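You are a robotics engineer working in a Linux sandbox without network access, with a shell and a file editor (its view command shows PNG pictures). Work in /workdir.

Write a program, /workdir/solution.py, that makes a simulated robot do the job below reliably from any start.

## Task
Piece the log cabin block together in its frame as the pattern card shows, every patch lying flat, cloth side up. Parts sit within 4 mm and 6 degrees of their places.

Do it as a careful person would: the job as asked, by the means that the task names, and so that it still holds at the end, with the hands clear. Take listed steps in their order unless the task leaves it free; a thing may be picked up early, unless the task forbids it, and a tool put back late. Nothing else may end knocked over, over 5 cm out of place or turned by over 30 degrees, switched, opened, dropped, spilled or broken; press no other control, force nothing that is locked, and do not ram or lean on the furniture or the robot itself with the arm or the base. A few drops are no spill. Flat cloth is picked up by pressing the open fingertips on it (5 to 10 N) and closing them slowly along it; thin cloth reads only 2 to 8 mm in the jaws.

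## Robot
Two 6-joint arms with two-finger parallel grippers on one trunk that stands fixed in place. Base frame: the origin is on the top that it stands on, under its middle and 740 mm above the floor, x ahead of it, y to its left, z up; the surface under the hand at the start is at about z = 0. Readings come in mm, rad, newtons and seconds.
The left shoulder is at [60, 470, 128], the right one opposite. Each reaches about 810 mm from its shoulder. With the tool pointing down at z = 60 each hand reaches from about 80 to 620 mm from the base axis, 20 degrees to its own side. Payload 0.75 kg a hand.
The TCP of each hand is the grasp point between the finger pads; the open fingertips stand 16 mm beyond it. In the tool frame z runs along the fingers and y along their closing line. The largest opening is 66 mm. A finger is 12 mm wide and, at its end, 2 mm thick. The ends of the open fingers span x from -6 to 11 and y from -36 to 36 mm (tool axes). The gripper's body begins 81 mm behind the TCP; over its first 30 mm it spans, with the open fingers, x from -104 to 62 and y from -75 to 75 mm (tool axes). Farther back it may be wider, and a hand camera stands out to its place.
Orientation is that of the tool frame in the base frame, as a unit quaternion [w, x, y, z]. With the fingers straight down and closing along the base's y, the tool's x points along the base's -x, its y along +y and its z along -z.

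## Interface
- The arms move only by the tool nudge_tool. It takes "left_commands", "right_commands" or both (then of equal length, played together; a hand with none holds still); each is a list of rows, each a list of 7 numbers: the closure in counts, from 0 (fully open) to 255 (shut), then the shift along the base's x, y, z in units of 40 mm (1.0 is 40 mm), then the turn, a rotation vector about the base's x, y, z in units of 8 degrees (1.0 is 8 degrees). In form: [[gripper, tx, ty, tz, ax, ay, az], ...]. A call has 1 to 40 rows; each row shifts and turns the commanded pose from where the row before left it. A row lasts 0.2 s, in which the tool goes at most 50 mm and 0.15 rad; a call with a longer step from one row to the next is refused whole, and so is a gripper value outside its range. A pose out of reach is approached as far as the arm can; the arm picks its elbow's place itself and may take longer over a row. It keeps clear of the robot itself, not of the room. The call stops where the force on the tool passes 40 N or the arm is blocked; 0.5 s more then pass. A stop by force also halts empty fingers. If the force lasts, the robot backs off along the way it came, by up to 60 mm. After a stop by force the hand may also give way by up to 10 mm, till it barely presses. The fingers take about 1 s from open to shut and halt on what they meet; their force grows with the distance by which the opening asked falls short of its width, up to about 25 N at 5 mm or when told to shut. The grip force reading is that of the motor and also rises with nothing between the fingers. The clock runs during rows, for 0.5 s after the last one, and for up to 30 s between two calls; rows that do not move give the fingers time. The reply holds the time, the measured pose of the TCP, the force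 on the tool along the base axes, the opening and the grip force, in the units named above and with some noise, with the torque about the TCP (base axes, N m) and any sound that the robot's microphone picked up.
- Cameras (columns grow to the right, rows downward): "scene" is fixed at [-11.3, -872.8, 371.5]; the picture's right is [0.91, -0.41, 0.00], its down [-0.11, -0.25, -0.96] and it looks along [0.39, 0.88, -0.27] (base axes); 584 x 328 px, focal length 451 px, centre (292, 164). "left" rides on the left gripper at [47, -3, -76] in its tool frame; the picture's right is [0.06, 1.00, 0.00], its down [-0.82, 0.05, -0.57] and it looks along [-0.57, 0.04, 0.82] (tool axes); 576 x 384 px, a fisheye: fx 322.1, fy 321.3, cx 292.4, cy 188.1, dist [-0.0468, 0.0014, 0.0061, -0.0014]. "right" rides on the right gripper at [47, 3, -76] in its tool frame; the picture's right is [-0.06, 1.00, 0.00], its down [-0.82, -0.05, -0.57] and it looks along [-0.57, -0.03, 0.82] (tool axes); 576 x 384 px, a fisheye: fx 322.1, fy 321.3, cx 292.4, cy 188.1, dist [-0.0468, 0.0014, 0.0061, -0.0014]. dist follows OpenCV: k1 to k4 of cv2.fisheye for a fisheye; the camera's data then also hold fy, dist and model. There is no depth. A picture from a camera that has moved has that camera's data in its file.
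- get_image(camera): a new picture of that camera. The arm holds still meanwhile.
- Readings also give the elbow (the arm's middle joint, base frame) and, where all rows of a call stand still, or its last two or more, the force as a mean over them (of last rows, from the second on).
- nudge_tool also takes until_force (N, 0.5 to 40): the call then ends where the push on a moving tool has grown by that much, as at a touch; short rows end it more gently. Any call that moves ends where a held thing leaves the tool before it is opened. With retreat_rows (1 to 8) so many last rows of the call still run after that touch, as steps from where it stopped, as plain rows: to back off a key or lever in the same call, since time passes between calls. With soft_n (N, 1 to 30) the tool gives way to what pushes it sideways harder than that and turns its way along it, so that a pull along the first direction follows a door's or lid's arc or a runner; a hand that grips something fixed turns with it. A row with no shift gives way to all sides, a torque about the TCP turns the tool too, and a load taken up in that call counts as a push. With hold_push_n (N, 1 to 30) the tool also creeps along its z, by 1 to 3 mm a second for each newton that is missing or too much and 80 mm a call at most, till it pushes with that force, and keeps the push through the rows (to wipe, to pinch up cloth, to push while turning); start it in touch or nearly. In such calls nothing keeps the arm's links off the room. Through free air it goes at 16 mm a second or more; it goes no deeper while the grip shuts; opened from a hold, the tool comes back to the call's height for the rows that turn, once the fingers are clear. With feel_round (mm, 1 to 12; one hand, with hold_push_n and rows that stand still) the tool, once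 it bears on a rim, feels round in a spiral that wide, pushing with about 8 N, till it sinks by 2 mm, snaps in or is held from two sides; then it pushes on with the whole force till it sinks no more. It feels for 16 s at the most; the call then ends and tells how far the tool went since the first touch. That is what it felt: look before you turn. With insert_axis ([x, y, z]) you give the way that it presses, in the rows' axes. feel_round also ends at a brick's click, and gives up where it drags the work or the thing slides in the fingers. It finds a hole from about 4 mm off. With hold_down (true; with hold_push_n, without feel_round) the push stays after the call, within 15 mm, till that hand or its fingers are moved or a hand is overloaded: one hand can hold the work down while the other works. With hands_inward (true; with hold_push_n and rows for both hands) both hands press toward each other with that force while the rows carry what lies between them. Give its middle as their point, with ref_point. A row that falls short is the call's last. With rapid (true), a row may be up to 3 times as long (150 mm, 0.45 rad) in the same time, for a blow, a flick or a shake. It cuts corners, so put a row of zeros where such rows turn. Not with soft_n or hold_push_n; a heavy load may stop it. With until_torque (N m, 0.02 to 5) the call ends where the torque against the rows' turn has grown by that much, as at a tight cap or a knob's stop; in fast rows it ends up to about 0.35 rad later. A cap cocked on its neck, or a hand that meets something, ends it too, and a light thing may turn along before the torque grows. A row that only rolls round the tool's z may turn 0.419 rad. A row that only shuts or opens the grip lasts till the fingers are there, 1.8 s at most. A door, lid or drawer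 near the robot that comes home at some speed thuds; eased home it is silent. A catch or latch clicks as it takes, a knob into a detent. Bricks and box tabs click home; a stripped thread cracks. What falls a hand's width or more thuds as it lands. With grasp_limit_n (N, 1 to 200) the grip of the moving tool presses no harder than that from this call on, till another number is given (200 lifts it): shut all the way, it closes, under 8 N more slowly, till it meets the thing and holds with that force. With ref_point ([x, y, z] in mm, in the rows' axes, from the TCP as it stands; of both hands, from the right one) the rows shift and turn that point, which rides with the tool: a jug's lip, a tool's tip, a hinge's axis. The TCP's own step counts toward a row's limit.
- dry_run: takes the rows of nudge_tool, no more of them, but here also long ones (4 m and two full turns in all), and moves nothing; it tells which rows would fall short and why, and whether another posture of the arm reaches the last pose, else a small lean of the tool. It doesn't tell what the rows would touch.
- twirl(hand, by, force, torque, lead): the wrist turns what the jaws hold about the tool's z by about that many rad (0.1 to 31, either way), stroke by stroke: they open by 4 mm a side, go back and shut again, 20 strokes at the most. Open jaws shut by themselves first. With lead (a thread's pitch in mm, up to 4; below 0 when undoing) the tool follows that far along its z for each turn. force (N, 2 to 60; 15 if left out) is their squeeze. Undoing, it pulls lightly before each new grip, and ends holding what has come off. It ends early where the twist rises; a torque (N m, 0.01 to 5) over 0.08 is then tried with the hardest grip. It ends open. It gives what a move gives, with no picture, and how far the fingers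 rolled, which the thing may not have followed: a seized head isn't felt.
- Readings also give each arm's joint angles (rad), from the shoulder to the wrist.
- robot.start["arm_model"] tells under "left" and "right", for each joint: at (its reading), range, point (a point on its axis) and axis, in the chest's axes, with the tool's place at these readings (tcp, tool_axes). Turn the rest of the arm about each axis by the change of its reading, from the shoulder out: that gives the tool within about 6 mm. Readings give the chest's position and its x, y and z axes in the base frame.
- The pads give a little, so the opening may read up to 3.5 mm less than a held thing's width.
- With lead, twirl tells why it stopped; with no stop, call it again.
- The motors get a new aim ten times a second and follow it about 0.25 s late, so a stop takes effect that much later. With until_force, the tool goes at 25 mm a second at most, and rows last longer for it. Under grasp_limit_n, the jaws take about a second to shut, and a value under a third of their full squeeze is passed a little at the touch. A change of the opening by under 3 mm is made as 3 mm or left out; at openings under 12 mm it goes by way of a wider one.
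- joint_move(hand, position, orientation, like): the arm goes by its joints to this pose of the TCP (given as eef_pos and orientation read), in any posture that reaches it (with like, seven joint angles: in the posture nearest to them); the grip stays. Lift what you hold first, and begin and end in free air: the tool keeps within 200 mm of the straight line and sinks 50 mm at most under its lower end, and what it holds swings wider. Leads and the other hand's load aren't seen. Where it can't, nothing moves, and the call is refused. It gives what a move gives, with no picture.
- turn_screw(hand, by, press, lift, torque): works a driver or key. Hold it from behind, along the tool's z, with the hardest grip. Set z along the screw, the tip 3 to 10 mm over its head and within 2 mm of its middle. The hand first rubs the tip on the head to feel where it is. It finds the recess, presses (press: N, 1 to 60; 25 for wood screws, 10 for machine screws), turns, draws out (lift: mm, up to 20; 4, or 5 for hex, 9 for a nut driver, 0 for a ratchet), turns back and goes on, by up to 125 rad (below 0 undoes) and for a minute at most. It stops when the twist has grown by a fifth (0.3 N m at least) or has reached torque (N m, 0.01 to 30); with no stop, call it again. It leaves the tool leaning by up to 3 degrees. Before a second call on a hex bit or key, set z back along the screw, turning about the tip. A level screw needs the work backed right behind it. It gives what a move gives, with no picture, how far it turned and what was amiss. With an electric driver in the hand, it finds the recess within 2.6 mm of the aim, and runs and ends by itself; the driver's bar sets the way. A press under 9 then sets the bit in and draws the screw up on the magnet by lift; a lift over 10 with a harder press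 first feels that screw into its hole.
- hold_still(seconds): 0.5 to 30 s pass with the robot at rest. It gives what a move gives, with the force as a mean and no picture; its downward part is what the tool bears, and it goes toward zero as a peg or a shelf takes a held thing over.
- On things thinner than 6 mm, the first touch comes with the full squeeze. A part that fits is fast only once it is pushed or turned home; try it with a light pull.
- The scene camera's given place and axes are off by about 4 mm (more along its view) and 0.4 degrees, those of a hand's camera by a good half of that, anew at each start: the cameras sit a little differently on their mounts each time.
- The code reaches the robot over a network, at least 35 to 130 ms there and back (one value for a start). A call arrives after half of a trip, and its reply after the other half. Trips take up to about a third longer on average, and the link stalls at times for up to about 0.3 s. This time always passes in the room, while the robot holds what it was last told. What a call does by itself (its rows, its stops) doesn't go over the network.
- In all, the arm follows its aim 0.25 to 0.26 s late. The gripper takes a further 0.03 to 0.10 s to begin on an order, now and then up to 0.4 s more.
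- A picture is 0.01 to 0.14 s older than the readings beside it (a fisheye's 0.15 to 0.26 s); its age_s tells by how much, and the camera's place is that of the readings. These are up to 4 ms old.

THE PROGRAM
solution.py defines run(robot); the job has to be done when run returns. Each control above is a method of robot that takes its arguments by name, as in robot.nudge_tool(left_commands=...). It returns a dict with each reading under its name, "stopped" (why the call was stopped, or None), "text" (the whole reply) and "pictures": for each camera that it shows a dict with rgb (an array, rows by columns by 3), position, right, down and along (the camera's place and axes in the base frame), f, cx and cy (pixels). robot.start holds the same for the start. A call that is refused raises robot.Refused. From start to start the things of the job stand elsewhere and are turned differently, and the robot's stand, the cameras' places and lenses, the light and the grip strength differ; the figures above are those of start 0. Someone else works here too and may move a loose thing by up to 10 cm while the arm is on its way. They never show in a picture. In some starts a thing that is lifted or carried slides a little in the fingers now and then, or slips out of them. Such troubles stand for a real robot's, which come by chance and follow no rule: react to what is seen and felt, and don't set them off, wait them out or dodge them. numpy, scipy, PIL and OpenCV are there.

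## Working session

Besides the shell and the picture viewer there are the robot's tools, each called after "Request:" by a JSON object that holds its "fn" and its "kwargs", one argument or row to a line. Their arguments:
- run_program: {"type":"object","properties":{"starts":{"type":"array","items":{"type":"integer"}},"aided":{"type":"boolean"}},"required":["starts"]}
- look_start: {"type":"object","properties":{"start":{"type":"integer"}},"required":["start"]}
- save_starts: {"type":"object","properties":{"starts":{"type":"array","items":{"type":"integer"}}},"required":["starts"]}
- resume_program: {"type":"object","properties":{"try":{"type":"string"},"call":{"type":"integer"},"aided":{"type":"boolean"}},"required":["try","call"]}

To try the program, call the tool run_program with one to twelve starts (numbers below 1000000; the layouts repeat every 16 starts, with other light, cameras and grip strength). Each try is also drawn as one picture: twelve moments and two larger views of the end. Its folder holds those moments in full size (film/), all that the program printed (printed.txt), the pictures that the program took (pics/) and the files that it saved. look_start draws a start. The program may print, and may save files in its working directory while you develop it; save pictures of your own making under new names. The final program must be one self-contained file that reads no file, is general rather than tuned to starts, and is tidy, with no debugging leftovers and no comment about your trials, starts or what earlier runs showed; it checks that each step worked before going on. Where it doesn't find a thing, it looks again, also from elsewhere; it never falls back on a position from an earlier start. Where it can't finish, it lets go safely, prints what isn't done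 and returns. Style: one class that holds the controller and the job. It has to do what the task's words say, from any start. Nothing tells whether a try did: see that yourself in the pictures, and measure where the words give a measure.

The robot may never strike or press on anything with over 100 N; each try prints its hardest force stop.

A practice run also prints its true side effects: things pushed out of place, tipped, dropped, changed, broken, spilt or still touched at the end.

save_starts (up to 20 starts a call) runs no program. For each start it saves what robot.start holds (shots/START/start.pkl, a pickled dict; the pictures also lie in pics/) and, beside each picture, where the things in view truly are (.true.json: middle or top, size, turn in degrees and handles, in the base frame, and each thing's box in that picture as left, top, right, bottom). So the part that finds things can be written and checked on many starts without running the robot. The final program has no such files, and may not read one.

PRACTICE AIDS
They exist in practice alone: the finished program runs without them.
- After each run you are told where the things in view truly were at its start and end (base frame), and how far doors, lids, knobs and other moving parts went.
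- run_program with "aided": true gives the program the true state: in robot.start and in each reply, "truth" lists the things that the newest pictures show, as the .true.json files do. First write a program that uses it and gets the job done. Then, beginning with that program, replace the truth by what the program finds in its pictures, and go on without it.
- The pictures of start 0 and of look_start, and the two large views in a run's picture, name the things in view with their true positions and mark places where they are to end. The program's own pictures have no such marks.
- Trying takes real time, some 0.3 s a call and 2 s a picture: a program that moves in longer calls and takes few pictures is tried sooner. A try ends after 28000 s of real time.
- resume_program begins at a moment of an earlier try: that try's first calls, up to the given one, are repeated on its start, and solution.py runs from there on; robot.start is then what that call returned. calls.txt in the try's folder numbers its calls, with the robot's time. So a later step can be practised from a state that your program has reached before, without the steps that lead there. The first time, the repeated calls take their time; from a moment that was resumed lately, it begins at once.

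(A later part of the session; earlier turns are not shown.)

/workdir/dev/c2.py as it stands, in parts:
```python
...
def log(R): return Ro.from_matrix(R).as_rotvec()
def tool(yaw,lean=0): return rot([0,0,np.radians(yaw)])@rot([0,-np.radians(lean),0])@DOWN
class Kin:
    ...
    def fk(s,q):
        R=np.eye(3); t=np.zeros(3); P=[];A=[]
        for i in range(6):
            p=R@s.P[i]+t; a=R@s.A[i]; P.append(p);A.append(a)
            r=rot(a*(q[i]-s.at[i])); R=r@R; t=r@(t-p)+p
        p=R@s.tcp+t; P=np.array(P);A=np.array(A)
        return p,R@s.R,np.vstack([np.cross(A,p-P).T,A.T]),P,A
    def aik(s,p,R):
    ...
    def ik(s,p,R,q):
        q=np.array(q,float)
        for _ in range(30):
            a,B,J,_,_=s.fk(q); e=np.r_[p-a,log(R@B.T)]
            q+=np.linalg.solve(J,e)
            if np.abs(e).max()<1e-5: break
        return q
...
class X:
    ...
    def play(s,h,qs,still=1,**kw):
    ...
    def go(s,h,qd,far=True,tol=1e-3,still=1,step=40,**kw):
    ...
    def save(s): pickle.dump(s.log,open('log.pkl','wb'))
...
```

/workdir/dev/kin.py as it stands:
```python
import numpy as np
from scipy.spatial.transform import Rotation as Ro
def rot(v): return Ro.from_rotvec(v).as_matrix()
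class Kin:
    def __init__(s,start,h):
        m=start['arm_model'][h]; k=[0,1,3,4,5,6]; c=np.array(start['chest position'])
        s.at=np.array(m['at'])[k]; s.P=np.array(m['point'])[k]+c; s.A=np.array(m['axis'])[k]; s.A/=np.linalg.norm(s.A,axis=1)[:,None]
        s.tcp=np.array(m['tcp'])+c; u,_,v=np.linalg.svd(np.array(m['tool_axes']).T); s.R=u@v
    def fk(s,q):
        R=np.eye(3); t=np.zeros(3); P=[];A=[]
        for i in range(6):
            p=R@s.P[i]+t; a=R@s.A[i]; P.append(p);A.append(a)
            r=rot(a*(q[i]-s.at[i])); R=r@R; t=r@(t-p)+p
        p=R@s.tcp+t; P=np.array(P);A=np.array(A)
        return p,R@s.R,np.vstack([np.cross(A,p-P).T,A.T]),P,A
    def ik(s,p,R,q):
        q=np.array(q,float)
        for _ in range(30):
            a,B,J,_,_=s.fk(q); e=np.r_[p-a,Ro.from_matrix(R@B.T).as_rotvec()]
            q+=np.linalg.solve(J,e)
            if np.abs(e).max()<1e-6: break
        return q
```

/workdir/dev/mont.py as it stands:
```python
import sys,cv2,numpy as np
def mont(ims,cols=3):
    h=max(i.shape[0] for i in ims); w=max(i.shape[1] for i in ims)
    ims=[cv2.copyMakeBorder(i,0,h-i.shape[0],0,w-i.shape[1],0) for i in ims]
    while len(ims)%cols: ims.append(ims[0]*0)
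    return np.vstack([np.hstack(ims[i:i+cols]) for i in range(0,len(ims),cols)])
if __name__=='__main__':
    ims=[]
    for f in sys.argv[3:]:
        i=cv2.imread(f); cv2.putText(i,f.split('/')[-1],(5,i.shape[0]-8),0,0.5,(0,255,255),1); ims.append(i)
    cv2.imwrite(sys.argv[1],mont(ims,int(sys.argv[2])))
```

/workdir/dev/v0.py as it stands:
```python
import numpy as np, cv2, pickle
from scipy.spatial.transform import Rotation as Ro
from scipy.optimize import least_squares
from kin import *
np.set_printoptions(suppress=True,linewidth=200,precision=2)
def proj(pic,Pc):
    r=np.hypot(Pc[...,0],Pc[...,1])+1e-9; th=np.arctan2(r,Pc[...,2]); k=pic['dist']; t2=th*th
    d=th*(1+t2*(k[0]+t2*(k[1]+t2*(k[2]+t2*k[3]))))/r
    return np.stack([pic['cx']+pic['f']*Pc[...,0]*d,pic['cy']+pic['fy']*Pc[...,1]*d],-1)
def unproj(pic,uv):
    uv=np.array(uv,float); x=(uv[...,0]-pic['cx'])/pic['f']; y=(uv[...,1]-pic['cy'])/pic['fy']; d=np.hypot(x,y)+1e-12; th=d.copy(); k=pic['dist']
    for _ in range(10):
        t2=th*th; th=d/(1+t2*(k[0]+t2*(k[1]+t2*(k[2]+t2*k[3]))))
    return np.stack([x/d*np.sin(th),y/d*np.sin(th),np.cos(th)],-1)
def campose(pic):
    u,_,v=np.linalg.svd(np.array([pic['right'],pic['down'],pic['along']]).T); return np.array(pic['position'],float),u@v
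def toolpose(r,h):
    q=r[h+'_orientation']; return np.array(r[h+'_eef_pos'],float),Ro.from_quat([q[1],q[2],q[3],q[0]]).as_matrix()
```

```bash
cd /workdir/dev; cat > t4.py <<'E'
exec(open('c2.py').read())
L=pickle.load(open(f'../runs/005_start0/log.pkl','rb'))
K=Kin(L[0][2],'left'); M=[(a['qc'],a['q'],r) for k,a,r in L if k=='move' and a['h']=='left']
for i in range(1,134):
    if not (i<23 or 45<=i<67 or i>=111): continue
    qc,q,r=M[i]; qc0,q0,_=M[i-1]; J=K.fk(q)[2]; s=np.array([1,1,1,1e3,1e3,1e3])
    print(i,'dc',(qc-qc0)*1e3,'dq',(q-q0)*1e3,'cart dc',J@(qc-qc0)*s,'dx',J@(q-q0)*s)
E
python3 t4.py | sed 's/  */ /g'
```

```text
1 dc [2. 0. 0. 0. 0. 0.] dq [ 1.1 -2.7 2.8 0.4 -2. 0.2] cart dc [-0.9 -0.6 0. 0. 0. -2. ] dx [-0.7 -0.2 0.6 -1.9 -0.8 -0.7]
2 dc [2. 0. 0. 0. 0. 0.] dq [ 2.1 0.1 4. 0.9 -7.2 -2.4] cart dc [-0.9 -0.5 0. 0. 0. -2. ] dx [-0.8 -0.9 -1.2 -3. -1.3 -3.8]
3 dc [2. 0. 0. 0. 0. 0.] dq [ 1.1 -0.5 0.5 -0.2 -0.4 0.2] cart dc [-0.9 -0.5 0. 0. 0. -2. ] dx [-0.5 -0.2 0.1 -0.2 -0.4 -0.9]
4 dc [2. 0. 0. 0. 0. 0.] dq [ 3.5 -0. 3.6 0.7 -2. 0.1] cart dc [-0.9 -0.5 0. 0. 0. -2. ] dx [-1.9 -0.5 -1. 0.9 1.4 -3.1]
5 dc [2. 0. 0. 0. 0. 0.] dq [ 0.1 -0.8 0.6 0. -0.1 0. ] cart dc [-0.9 -0.5 0. 0. 0. -2. ] dx [-0.1 0. 0.2 -0.3 -0.1 -0.1]
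6 dc [2. 0. 0. 0. 0. 0.] dq [ 3.3 -1. 2. -0.1 -0.6 2.2] cart dc [-0.9 -0.5 0. 0. 0. -2. ] dx [-1.7 -0.6 -0.1 0.5 0.3 -1.1]
7 dc [2. 0. 0. 0. 0. 0.] dq [ 0.2 -0.6 2.6 1.7 -2. -5.2] cart dc [-0.9 -0.5 0. 0. 0. -2. ] dx [-0.5 0. -0.5 -0.9 0.9 -4.9]
8 dc [-2. 0. 0. 0. 0. 0.] dq [ 0.3 -1. 0.5 0. -0.3 0.1] cart dc [0.9 0.5 0. 0. 0. 2. ] dx [-0.2 -0.1 0.4 -0.7 -0.4 -0.2]
9 dc [-2. 0. 0. 0. 0. 0.] dq [ 0.1 -0.3 -0.1 -2.9 0.2 1.8] cart dc [0.9 0.5 0. 0. 0. 2. ] dx [ 0.4 0.3 0.1 1.4 -2.3 1. ]
10 dc [-2. 0. 0. 0. 0. 0.] dq [ 0. -0.3 -0.1 -0.1 -0.1 -0. ] cart dc [0.9 0.5 0. 0. 0. 2. ] dx [ 0. -0.1 0.2 -0.4 -0.3 -0. ]
11 dc [-2. 0. 0. 0. 0. 0.] dq [ 0. -0.6 0.2 -0. 0. 0. ] cart dc [0.9 0.5 0. 0. 0. 2. ] dx [-0. 0. 0.2 -0.3 -0.2 0. ]
12 dc [-2. 0. 0. 0. 0. 0.] dq [-0. -0.3 -0.3 -0. -0. -0. ] cart dc [0.9 0.5 0. 0. 0. 2. ] dx [ 0.1 -0.1 0.2 -0.5 -0.3 0. ]
13 dc [-2. 0. 0. 0. 0. 0.] dq [-4.1 -0.6 0.4 1. -1.2 0.2] cart dc [0.9 0.5 0. 0. 0. 2. ] dx [ 1.7 0.9 0.2 -1.6 0.1 4.6]
14 dc [-2. 0. 0. 0. 0. 0.] dq [-1.7 -0.1 3.2 -0.3 -2.6 -0.3] cart dc [0.9 0.5 0. 0. 0. 2. ] dx [ 0.6 0.8 -0.9 0.6 -0.1 1.4]
15 dc [-2. 0. 0. 0. 0. 0.] dq [-3.1 -0.5 -0. 0.7 -0.9 -1.7] cart dc [0.9 0.5 0. 0. 0. 2. ] dx [ 1.4 0.6 0.3 -1.6 -0.3 1.6]
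16 dc [-2. 0. 0. 0. 0. 0.] dq [ 0. -0.9 0.4 -0. -0.1 0. ] cart dc [0.9 0.5 0. 0. 0. 2. ] dx [-0. 0.1 0.3 -0.4 -0.3 0. ]
17 dc [-2. 0. 0. 0. 0. 0.] dq [-2.4 -0.3 -6. -0.5 10.2 1.8] cart dc [0.9 0.5 0. 0. 0. 2. ] dx [0.9 1. 1.8 3.4 2.1 3.5]
18 dc [-2. 0. 0. 0. 0. 0.] dq [-2. 0.1 -0.2 -0.2 -0.2 0.2] cart dc [0.9 0.6 0. 0. 0. 2. ] dx [ 1. 0.5 0. -0.1 -0.3 2.2]
19 dc [2. 0. 0. 0. 0. 0.] dq [-0.2 -0.2 -0.7 0.2 0.1 -0. ] cart dc [-0.9 -0.6 0. 0. 0. -2. ] dx [ 0.2 -0.1 0.3 -0.8 -0.3 0.2]
20 dc [2. 0. 0. 0. 0. 0.] dq [ 0.1 -0.1 -0.1 0. -0. 0. ] cart dc [-0.9 -0.6 0. 0. 0. -2. ] dx [-0. -0.1 0.1 -0.2 -0.1 -0. ]
21 dc [2. 0. 0. 0. 0. 0.] dq [ 0.1 -0.8 0.3 -0.2 -0.1 1.4] cart dc [-0.9 -0.6 0. 0. 0. -2. ] dx [-0. 0. 0.3 -0.4 -0.4 1.3]
22 dc [2. 0. 0. 0. 0. 0.] dq [ 2.2 -0.4 0.3 -1.1 -1.5 1.5] cart dc [-0.9 -0.6 0. 0. 0. -2. ] dx [-0.6 -0.7 0.1 -0.7 -1.7 -0.8]
45 dc [0. 0. 4. 0. 0. 0.] dq [ 0. 0.1 0.1 -0.1 0.3 1.6] cart dc [-0.6 0.9 -1.2 3.3 2.2 -0. ] dx [-0. 0.1 -0.1 0.5 0.4 1.6]
46 dc [0. 0. 4. 0. 0. 0.] dq [-0.1 0.1 0.1 -0. 0. -0. ] cart dc [-0.6 0.9 -1.2 3.3 2.2 -0. ] dx [ 0. 0.1 -0.1 0.2 0.1 0. ]
47 dc [0. 0. 4. 0. 0. 0.] dq [ 0.1 -0.3 10.4 0.2 -2.6 -0.1] cart dc [-0.6 0.9 -1.2 3.3 2.2 -0. ] dx [-1.3 1.9 -3. 6.2 4.3 0. ]
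48 dc [0. 0. 4. 0. 0. 0.] dq [-0.2 0. 0.4 -0.3 0.5 -0. ] cart dc [-0.6 0.9 -1.2 3.3 2.2 0. ] dx [ 0. 0.2 -0.1 0.9 0.2 0. ]
49 dc [0. 0. 4. 0. 0. 0.] dq [-0. -0.4 8.3 0.1 -1.9 -0.1] cart dc [-0.6 0.9 -1.2 3.3 2.2 0. ] dx [-1. 1.6 -2.3 5. 3.4 0.1]
50 dc [0. 0. 4. 0. 0. 0.] dq [ 0.1 -0.3 1.5 1.7 -0.1 -0.1] cart dc [-0.6 0.9 -1.2 3.3 2.2 0. ] dx [-0.5 0.1 -0.3 -0.1 2. 0.2]
51 dc [0. 0. 4. 0. 0. 0.] dq [ 0.3 0.3 0.3 -1.5 0. 0.1] cart dc [-0.6 0.9 -1.2 3.3 2.2 -0. ] dx [ 0.1 0.2 -0.3 1.3 -0.9 -0.5]
52 dc [ 0. 0. -4. 0. 0. 0.] dq [-0.1 0.3 1.9 0. -0.2 -0. ] cart dc [ 0.6 -0.9 1.2 -3.3 -2.2 -0. ] dx [-0.2 0.4 -0.8 1.7 1.2 0.1]
53 dc [ 0. 0. -4. 0. 0. 0.] dq [ 0.2 -0.9 -5. -0.2 6.8 0.1] cart dc [ 0.6 -0.9 1.2 -3.3 -2.2 -0. ] dx [-0.1 -0.1 1.9 0.7 0.4 -0.6]
54 dc [ 0. 0. -4. 0. 0. 0.] dq [-0.1 0.3 -1.3 0.2 0.2 -0. ] cart dc [ 0.6 -0.9 1.2 -3.3 -2.2 -0. ] dx [ 0.2 -0.3 0.3 -0.8 -0.3 0.1]
55 dc [ 0. 0. -4. 0. 0. 0.] dq [-0. -0.2 -0.3 -0. -0.1 -0. ] cart dc [ 0.6 -0.9 1.2 -3.3 -2.2 0. ] dx [ 0.1 -0.1 0.2 -0.4 -0.3 0. ]
56 dc [ 0. 0. -4. 0. 0. 0.] dq [ 0. 0.2 -11. 0.1 2. 0.1] cart dc [ 0.6 -0.9 1.2 -3.3 -2.2 0. ] dx [ 1.4 -2.1 3.2 -7.4 -4.7 -0. ]
57 dc [ 0. 0. -4. 0. 0. 0.] dq [ 0. -0.1 -1.2 -0.1 -0.2 0. ] cart dc [ 0.6 -0.9 1.2 -3.3 -2.2 0. ] dx [ 0.2 -0.3 0.4 -1.1 -0.8 -0. ]
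58 dc [ 0. 0. -4. 0. 0. 0.] dq [ 0.1 0.2 -5.9 0.2 -0.1 0. ] cart dc [ 0.6 -0.9 1.2 -3.3 -2.2 0. ] dx [ 0.8 -1.4 1.7 -5. -3.1 -0. ]
59 dc [ 0. 0. -4. 0. 0. 0.] dq [-0. -0.1 -0.1 -0.4 0. 0. ] cart dc [ 0.6 -0.9 1.2 -3.3 -2.2 0. ] dx [ 0.1 0. 0.1 0. -0.4 -0. ]
60 dc [ 0. 0. -4. 0. 0. 0.] dq [ -0.1 -0.7 -10.4 -0.2 2.1 -0.5] cart dc [ 0.6 -0.9 1.2 -3.3 -2.2 -0. ] dx [ 1.3 -1.9 3.5 -7.3 -5.1 -0.6]
61 dc [ 0. 0. -4. 0. 0. 0.] dq [-0. -0.2 0.2 0.1 -1.8 0.2] cart dc [ 0.6 -0.9 1.2 -3.3 -2.2 0. ] dx [ 0.2 -0.3 0.1 -1.5 -0.9 0.4]
62 dc [ 0. 0. -4. 0. 0. 0.] dq [ -0.1 0.3 -10.6 0.1 0.4 0.1] cart dc [ 0.6 -0.9 1.2 -3.3 -2.2 -0. ] dx [ 1.5 -2.2 3.1 -8.2 -5.4 0.1]
63 dc [0. 0. 4. 0. 0. 0.] dq [ 0.4 0.4 4.2 0.4 -5.3 0. ] cart dc [-0.6 0.9 -1.2 3.3 2.2 0. ] dx [-0.3 -0.1 -1.4 -0.8 -0.1 0. ]
64 dc [0. 0. 4. 0. 0. 0.] dq [-0.2 -0. 2.9 -0.4 -0.2 -0.1] cart dc [-0.6 0.9 -1.2 3.3 2.2 -0. ] dx [-0.2 0.7 -0.9 2.4 1.2 0.1]
65 dc [0. 0. 4. 0. 0. 0.] dq [ 0. 0.3 10.6 -0. -4.5 0.2] cart dc [-0.6 0.9 -1.2 3.3 2.2 -0. ] dx [-1.1 1.6 -3.3 5.4 3.5 0.4]
66 dc [0. 0. 4. 0. 0. 0.] dq [ 0. -0.1 0.1 -0.1 0.1 -0.3] cart dc [-0.6 0.9 -1.2 3.3 2.2 -0. ] dx [-0. 0. -0. 0.2 -0.1 -0.3]
111 dc [0. 0. 0. 0. 0. 2.] dq [0. 0. 0. 0. 0. 0.] cart dc [ 0. 0. -0. 0. 0.2 2. ] dx [0. 0. 0. 0. 0. 0.]
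112 dc [0. 0. 0. 0. 0. 2.] dq [0. 0. 0. 0. 0. 0.] cart dc [ 0. 0. -0. 0. 0.2 2. ] dx [0. 0. 0. 0. 0. 0.]
113 dc [0. 0. 0. 0. 0. 2.] dq [ 0.1 -0. -0. -0.1 0. 0.8] cart dc [ 0. 0. -0. 0. 0.2 2. ] dx [-0. -0. 0. 0. 0. 0.7]
114 dc [0. 0. 0. 0. 0. 2.] dq [ 0.1 0.1 -0.4 -1.5 3.2 9. ] cart dc [ 0. 0. -0. 0. 0.2 2. ] dx [-0.1 0.6 -0. 3.3 1.3 8.3]
115 dc [0. 0. 0. 0. 0. 2.] dq [-0. -0.1 -0. 0. 0. 0. ] cart dc [ 0. 0. -0. 0. 0.2 2. ] dx [ 0. -0. 0.1 -0.1 -0.1 -0. ]
116 dc [0. 0. 0. 0. 0. 2.] dq [ 0.1 0.1 -0.1 0. -0.1 0. ] cart dc [ 0. 0. -0. 0. 0.2 2. ] dx [-0. -0.1 0. -0.1 -0.1 -0. ]
117 dc [0. 0. 0. 0. 0. 2.] dq [-0. -0.1 -0. 0. 0. 0. ] cart dc [ 0. 0. -0. 0. 0.2 2. ] dx [ 0. -0. 0.1 -0.1 -0.1 -0. ]
118 dc [ 0. 0. 0. 0. 0. -2.] dq [ 0. 0.3 -0.5 -0. 0.3 0. ] cart dc [-0. -0. 0. -0. -0.2 -2. ] dx [ 0. -0.1 0. -0. -0. -0. ]
119 dc [ 0. 0. 0. 0. 0. -2.] dq [ 0.1 0.1 -0.7 0. 1.3 0. ] cart dc [-0. -0. 0. -0. -0.2 -2. ] dx [-0.1 0. 0.1 0.6 0.4 -0.1]
120 dc [ 0. 0. 0. 0. 0. -2.] dq [-0.1 0.1 -0.1 0.2 0.1 -0.3] cart dc [-0. -0. 0. -0. -0.2 -2. ] dx [ 0. 0. -0. 0. 0.2 -0.1]
121 dc [ 0. 0. 0. 0. 0. -2.] dq [-0. -0.1 -0. 0. 0. 0. ] cart dc [-0. -0. 0. -0. -0.2 -2. ] dx [ 0. -0. 0.1 -0.1 -0.1 -0. ]
122 dc [ 0. 0. 0. 0. 0. -2.] dq [ 0.1 0.1 -0.1 0. -0.1 0. ] cart dc [-0. -0. 0. -0. -0.2 -2. ] dx [-0. -0.1 0. -0.1 -0.1 -0. ]
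123 dc [ 0. 0. 0. 0. 0. -2.] dq [ 0.2 -0.4 0.2 3.4 0.2 -8.8] cart dc [-0. -0. 0. -0. -0.2 -2. ] dx [-0.7 -0.4 0.2 -1.9 2. -8.2]
124 dc [ 0. 0. 0. 0. 0. -2.] dq [0. 0. 0. 0. 0. 0.] cart dc [-0. -0. 0. -0. -0.2 -2. ] dx [0. 0. 0. 0. 0. 0.]
125 dc [ 0. 0. 0. 0. 0. -2.] dq [0. 0. 0. 0. 0. 0.] cart dc [-0. -0. 0. -0. -0.2 -2. ] dx [0. 0. 0. 0. 0. 0.]
126 dc [ 0. 0. 0. 0. 0. -2.] dq [0. 0. 0. 0. 0. 0.] cart dc [-0. -0. 0. -0. -0.2 -2. ] dx [0. 0. 0. 0. 0. 0.]
127 dc [ 0. 0. 0. 0. 0. -2.] dq [0. 0. 0. 0. 0. 0.] cart dc [-0. -0. 0. -0. -0.2 -2. ] dx [0. 0. 0. 0. 0. 0.]
128 dc [ 0. 0. 0. 0. 0. -2.] dq [-0.1 -0. 0. 0.1 1.2 -3. ] cart dc [-0. -0. 0. -0. -0.2 -2. ] dx [-0.1 0.2 -0. 0.9 0.4 -2.9]
129 dc [0. 0. 0. 0. 0. 2.] dq [0. 0. 0. 0. 0. 0.] cart dc [ 0. 0. -0. 0. 0.2 2. ] dx [0. 0. 0. 0. 0. 0.]
130 dc [0. 0. 0. 0. 0. 2.] dq [-0. -0.1 -0. 0. 0. 0. ] cart dc [ 0. 0. -0. 0. 0.2 2. ] dx [ 0. -0. 0.1 -0.1 -0.1 -0. ]
131 dc [0. 0. 0. 0. 0. 2.] dq [-0.1 0.5 -1.1 0.1 0.5 -1.6] cart dc [ 0. 0. -0. 0. 0.2 2. ] dx [ 0.1 -0.1 0. -0.1 -0. -1.5]
132 dc [0. 0. 0. 0. 0. 2.] dq [0. 0. 0. 0. 0. 0.] cart dc [ 0. 0. -0. 0. 0.2 2. ] dx [0. 0. 0. 0. 0. 0.]
133 dc [10. 0. 0. 0. 0. 0.] dq [ 8.4 0.6 -0.7 -2.3 1.8 5. ] cart dc [ -4.4 -2.7 0. 0. 0. -10. ] dx [-3.4 -1.9 -0.1 2.6 -0.5 -4.1]
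```

```bash
cd /workdir; cat > dev/e4.py <<'E'
def run(robot):
    x=X(robot); rs=np.random.RandomState(1); h='left'; K=x.K[h]
    HH=np.array([3.5,16,5.5,2.5,4,2.3])*1e-3
    try:
        x.go('right',x.K['right'].aik(np.array([280,-430,300.]),tool(20)))
        for P0,R in ((np.array([340,30,80.]),tool(-90,5)),(np.array([380,20,80.]),tool(0,10))):
          q0=K.aik(P0,R); x.go(h,q0); c=x.q(h)-x.qc[h]
          for var in(0,0,1,2,3):
            E=[];C=[]
            for i in range(14):
                p=P0+np.r_[rs.uniform(-2,2,2),0]; qd=K.ik(p,R,q0); q=x.q(h); d=qd-q
                sg=np.clip(d/0.7e-3,-1,1); qc=qd-c+sg*HH; qa=x.qc[h]
                path=[(qa+qc)/2,qc]
                if var==1: path+=[qc+[0,0,0,0,0,0.024],qc]
                if var==2: path+=[qc-np.sign(d[1])*np.array([0,.012,0,0,0,0]),qc]
                if var==3: path+=[qc+[0,0,0,0,0,0.024],qc-[0,0,0,0,0,0.024],qc]
                x.play(h,path,still=0); q1=x.q(h)
                seen=q1-qc+sg*HH; C.append(np.r_[seen*1e3,sg]); c=c+0.4*(seen-c)
                a,B=K.fk(q1)[:2]; E.append(np.r_[a-p,log(B@R.T)*1e3])
            E=np.array(E); C=np.array(C); print(var,'rms',np.sqrt((E**2).mean(0)),'c sd',C[:,:6].std(0),'dh',np.array([-np.polyfit(C[:,6+j],C[:,j],1)[0] for j in range(6)]))
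    finally: x.save()
E
cat dev/c2.py dev/e4.py > solution.py
```

```text
(no output)
```

Request:
{"fn": "run_program", "kwargs": {
  "starts": [0,3]
}}

```text
start 0: the program ran to its end; ended at 192 s after 143 calls; force stops 0; side effects: none; picture: runs/006_start0/film.png
truly, at the start (base frame, mm): red patch square middle [516.0, -73.0, 9.0], turned -160.0 degrees; cream patch square middle [390.0, -148.0, 9.0], turned 84.0 degrees; yellow patch strip middle [220.0, 389.0, 9.0], turned 78.0 degrees; green patch strip middle [499.0, -381.0, 9.0], turned -113.0 degrees; teal patch strip middle [531.0, -273.0, 9.0], turned -98.0 degrees; pink patch strip middle [525.0, 365.0, 9.0], turned -39.0 degrees; white patch strip middle [439.0, -254.0, 9.0], turned 38.0 degrees; blue patch strip middle [372.0, 520.0, 9.0], turned -153.0 degrees; purple patch strip middle [531.0, 208.0, 9.0], turned 91.0 degrees; orange patch strip middle [256.0, -180.0, 9.0], turned -30.0 degrees; beige patch strip middle [363.0, 319.0, 9.0], turned -30.0 degrees; brown patch strip middle [269.0, -359.0, 9.0], turned 177.0 degrees; black patch strip middle [261.0, 176.0, 9.0], turned 2.0 degrees; block frame middle [360.0, 5.0, 9.0], turned -90.0 degrees; pattern card middle [676.0, 16.0, 133.0], turned -90.0 degrees
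truly, at the end (base frame, mm): red patch square middle [516.0, -73.0, 9.0], turned -160.0 degrees; cream patch square middle [390.0, -148.0, 9.0], turned 84.0 degrees; yellow patch strip middle [220.0, 389.0, 9.0], turned 78.0 degrees; green patch strip middle [499.0, -381.0, 9.0], turned -113.0 degrees; teal patch strip middle [531.0, -273.0, 9.0], turned -98.0 degrees; pink patch strip middle [525.0, 365.0, 9.0], turned -39.0 degrees; white patch strip middle [439.0, -254.0, 9.0], turned 38.0 degrees; blue patch strip middle [372.0, 520.0, 9.0], turned -153.0 degrees; purple patch strip middle [531.0, 208.0, 9.0], turned 91.0 degrees; orange patch strip middle [256.0, -180.0, 9.0], turned -30.0 degrees; beige patch strip middle [363.0, 319.0, 9.0], turned -30.0 degrees; brown patch strip middle [269.0, -359.0, 9.0], turned 177.0 degrees; black patch strip middle [261.0, 176.0, 9.0], turned 2.0 degrees; block frame middle [360.0, 5.0, 9.0], turned -90.0 degrees; pattern card middle [676.0, 16.0, 133.0], turned -90.0 degrees
r far t 2.6 d [-466.2 -304.7  325.6   -0.1  -36.4 -813.4] e [ -0.1 -10.1   2.6  -0.   -2.5   1.4] lag [  3.9  15.1 -15.4  -0.5  18.1   4.1] xyz [-1.5 -0.3  1.5]
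l far t 6.4 d [   10.9   -69.7   563.     49.   -581.2 -1565. ] e [ -0.9 -12.5  28.9   7.8  -4.8  -3.8] lag [ -5.5  24.  -16.4   5.1  32.8  -7.4] xyz [-4.3  4.6 -2.2]
0 rms [0.9 0.6 1.6 2.9 2.7 2.3] c sd [1.4 2.2 4.6 2.4 3.5 1.9] dh [ 0.3  1.   0.4  0.7 -1.1 -0.7]
0 rms [0.3 0.4 0.7 1.8 3.3 3.2] c sd [1.3 1.5 2.9 2.8 2.8 3.1] dh [-0.7 -0.4  1.1 -1.5  0.1 -0.8]
1 rms [0.7 0.7 1.3 5.  4.  4.7] c sd [0.8 3.  2.7 2.1 4.  3.9] dh [-0.7 -2.7 -2.  -1.4 -2.9 -3.3]
2 rms [0.7 1.  1.1 3.7 2.6 2.5] c sd [1.2 1.6 2.9 1.9 3.9 2.4] dh [-1.   0.6  0.5 -1.6 -1.9 -2. ]
3 rms [1.  0.9 1.3 5.1 4.2 4.8] c sd [1.  2.  3.9 3.  4.  3.6] dh [-0.8 -1.3 -1.2 -2.4 -2.6 -2.1]
l far t 101.2 d [  23.3  105.3 -185.4 -202.6   62.3 1629.1] e [ 0.8 -1.9  8.5 -7.2 -8.3 -4.6] lag [ -4.6  -7.9   6.1   5.9  14.5 -20. ] xyz [ 0.6  0.7 -1.3]
0 rms [0.6 0.7 2.5 4.5 2.6 2.1] c sd [1.3 2.5 4.8 2.1 4.3 2.3] dh [-0.6  0.4  1.5 -1.3 -0.3 -0.6]
0 rms [0.6 0.5 0.6 1.5 2.5 2.6] c sd [1.1 2.6 5.1 2.2 3.5 2.4] dh [ 0.   1.3  2.8 -0.4  1.4  0.1]
1 rms [0.7 0.6 0.7 3.5 1.7 3.7] c sd [1.2 2.6 3.5 1.8 3.2 3.4] dh [-0.8 -1.  -0.9 -1.2 -1.1 -2. ]
2 rms [0.9 1.1 1.6 5.3 3.  2.1] c sd [1.2 2.3 3.2 1.7 4.1 1.6] dh [-0.8  1.2 -2.3 -1.2 -2.9 -1.3]
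3 rms [0.7 0.6 0.9 2.1 2.9 3.7] c sd [1.  2.1 3.5 2.9 2.5 3.3] dh [-0.7 -1.4 -1.5 -2.3 -0.9 -1.7]

start 3: the program ran to its end; ended at 190 s after 143 calls; force stops 0; side effects: none; picture: runs/006_start3/film.png
truly, at the start (base frame, mm): red patch square middle [494.0, 200.0, 9.0], turned 127.0 degrees; cream patch square middle [520.0, -125.0, 9.0], turned -100.0 degrees; yellow patch strip middle [474.0, 410.0, 9.0], turned -58.0 degrees; green patch strip middle [616.0, -313.0, 9.0], turned -59.0 degrees; teal patch strip middle [516.0, -241.0, 9.0], turned 92.0 degrees; pink patch strip middle [158.0, 53.0, 9.0], turned 84.0 degrees; white patch strip middle [114.0, -55.0, 9.0], turned -164.0 degrees; blue patch strip middle [150.0, 286.0, 9.0], turned 99.0 degrees; purple patch strip middle [313.0, 432.0, 9.0], turned -93.0 degrees; orange patch strip middle [334.0, -378.0, 9.0], turned 177.0 degrees; beige patch strip middle [438.0, 281.0, 9.0], turned 12.0 degrees; brown patch strip middle [396.0, -254.0, 9.0], turned -66.0 degrees; black patch strip middle [338.0, 191.0, 9.0], turned 2.0 degrees; block frame middle [360.0, 5.0, 9.0], turned -90.0 degrees; pattern card middle [655.0, -23.0, 133.0], turned -92.0 degrees
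truly, at the end (base frame, mm): red patch square middle [494.0, 200.0, 9.0], turned 127.0 degrees; cream patch square middle [520.0, -125.0, 9.0], turned -100.0 degrees; yellow patch strip middle [474.0, 410.0, 9.0], turned -58.0 degrees; green patch strip middle [616.0, -313.0, 9.0], turned -59.0 degrees; teal patch strip middle [516.0, -241.0, 9.0], turned 92.0 degrees; pink patch strip middle [158.0, 53.0, 9.0], turned 84.0 degrees; white patch strip middle [114.0, -55.0, 9.0], turned -164.0 degrees; blue patch strip middle [150.0, 286.0, 9.0], turned 99.0 degrees; purple patch strip middle [313.0, 432.0, 9.0], turned -93.0 degrees; orange patch strip middle [334.0, -378.0, 9.0], turned 177.0 degrees; beige patch strip middle [438.0, 281.0, 9.0], turned 12.0 degrees; brown patch strip middle [396.0, -254.0, 9.0], turned -66.0 degrees; black patch strip middle [338.0, 191.0, 9.0], turned 2.0 degrees; block frame middle [360.0, 5.0, 9.0], turned -90.0 degrees; pattern card middle [655.0, -23.0, 133.0], turned -92.0 degrees
r far t 2.4 d [-365.7 -444.6  310.9    0.6  120.8 -712.3] e [ -5.  -12.2   1.5   1.7   2.9   0.3] lag [ -0.1  11.3 -15.5   1.4  11.6   3.5] xyz [-2.7 -1.3  2.3]
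l far t 6.2 d [   25.4    17.5   406.3    50.5  -516.2 -1553.2] e [-1.  -5.8 29.1  7.6 -8.9 -5.6] lag [-4.5 -2.4 -9.4  2.7 26.  -5.7] xyz [-3.9  4.3 -5.7]
0 rms [1.2 0.9 2.6 4.9 5.  3.4] c sd [1.9 2.8 3.8 2.5 3.6 3.7] dh [-1.2 -0.9  1.2 -0.  -1.4 -0.1]
0 rms [1.1 1.3 1.7 4.8 3.7 2.6] c sd [2.3 2.3 4.3 1.5 3.1 2.2] dh [-1.4 -0.8  1.7 -0.4 -0.4 -0.3]
1 rms [1.3 1.1 2.2 6.3 4.9 3.6] c sd [2.1 2.4 4.3 2.7 3.1 3.4] dh [-1.8 -2.1 -0.9 -1.9 -1.4 -0.8]
2 rms [1.3 1.  1.2 6.1 2.8 3.7] c sd [2.2 1.5 2.4 1.9 3.4 2.9] dh [-1.6 -0.1  0.1 -1.5 -2.5 -2.1]
3 rms [1.7 0.9 1.6 4.  4.4 3.9] c sd [2.5 2.8 3.  2.7 2.6 3. ] dh [-2.4 -2.2 -0.3 -2.3 -1.7 -2.4]
l far t 100.1 d [  27.7  108.8 -179.9 -202.8   49.5 1632.4] e [  4.    0.   -6.6 -12.4   5.8   4.6] lag [-0.5 -2.4 -2.1 -1.7 21.8 -9.1] xyz [ 0.5 -0.4  2.4]
0 rms [0.9 1.  2.5 3.6 3.1 1.2] c sd [1.1 2.6 5.4 1.8 3.1 1.2] dh [-0.5  0.4  3.9  0.1  1.4 -0.2]
0 rms [1.2 0.9 1.1 4.2 2.3 1.9] c sd [2.1 3.  5.6 1.5 3.9 2.2] dh [-1.8  1.4  3.1 -0.8  0.2 -1.5]
1 rms [1.5 0.8 1.8 6.5 2.5 2.2] c sd [2.1 2.9 3.4 1.9 3.4 2.3] dh [-2.  -2.6 -0.8 -1.6 -2.9 -1.4]
2 rms [1.5 1.2 1.2 4.6 2.3 2.3] c sd [2.2 3.3 6.2 2.3 5.2 2.9] dh [-2.1 -1.1 -2.9 -2.  -3.6 -1.7]
3 rms [1.5 1.6 3.2 6.7 3.1 3.5] c sd [2.3 3.  5.4 2.6 3.4 3.4] dh [-2.1 -2.5 -3.2 -2.2 -2.  -2.1]
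```

```bash
cd /workdir/dev; cat > t5.py <<'E'
from v0 import *
from mont import mont
import json
# camera mount in the tool frame, table colour per picture
for s in(0,1,5,9):
    L=pickle.load(open(f'../runs/004_start{s}/log.pkl','rb'))
    for h in('left','right'):
        K=Kin(L[0][2],h); M=[];col=[]
        for k,a,r in L:
            if k=='pic' and a['h']==h:
                pic=r['pictures'][h]; c,C=campose(pic); p,R=K.fk(a['q'])[:2]; M.append(np.r_[R.T@(c-p),Ro.from_matrix(R.T@C).as_rotvec()*1e3])
                col.append(np.median(pic['rgb'][300:340,20:50].reshape(-1,3),0)[1])
        M=np.array(M); print(s,h,M.mean(0),M.std(0),pic['f'],pic['cx'],pic['cy'],pic['dist'])
L=pickle.load(open(f'../runs/004_start5/log.pkl','rb'))
P=[r['pictures'][a['h']]['rgb'][...,::-1] for k,a,r in L if k=='pic']
cv2.imwrite('../pics/a.png',mont([cv2.resize(p,None,fx=0.75,fy=0.75,interpolation=cv2.INTER_AREA) for p in P[2::3][:16]],4))
E
python3 t5.py
```

```text
0 left [  46.93   -2.99  -76.61 -490.04 -461.58 1461.42] [0.44 0.35 0.16 0.56 0.81 0.62] 322.1 292.4 188.1 [-0.05  0.    0.01 -0.  ]
0 right [  47.01    2.72  -75.13 -468.8  -498.49 1575.8 ] [0.31 0.26 0.28 0.82 1.14 0.71] 322.1 292.4 188.1 [-0.05  0.    0.01 -0.  ]
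1 left [  47.13   -2.74  -76.38 -490.9  -462.77 1460.24] [0.17 0.25 0.12 0.79 1.61 0.74] 322.1 292.4 188.1 [-0.05  0.    0.01 -0.  ]
1 right [  46.94    2.84  -75.27 -468.64 -497.94 1575.44] [0.26 0.21 0.15 1.55 1.66 0.87] 322.1 292.4 188.1 [-0.05  0.    0.01 -0.  ]
5 left [  47.12   -2.74  -76.62 -490.01 -461.88 1460.41] [0.41 0.23 0.18 0.49 0.57 0.38] 322.1 292.4 188.1 [-0.05  0.    0.01 -0.  ]
5 right [  47.02    2.8   -75.1  -468.95 -498.27 1575.39] [0.25 0.27 0.15 0.6  0.61 0.56] 322.1 292.4 188.1 [-0.05  0.    0.01 -0.  ]
9 left [  47.14   -2.7   -76.46 -490.04 -461.75 1460.38] [0.48 0.27 0.18 0.63 0.68 0.53] 322.1 292.4 188.1 [-0.05  0.    0.01 -0.  ]
9 right [  46.9     2.84  -75.2  -468.72 -498.36 1575.32] [0.17 0.18 0.15 0.58 0.53 0.7 ] 322.1 292.4 188.1 [-0.05  0.    0.01 -0.  ]
```

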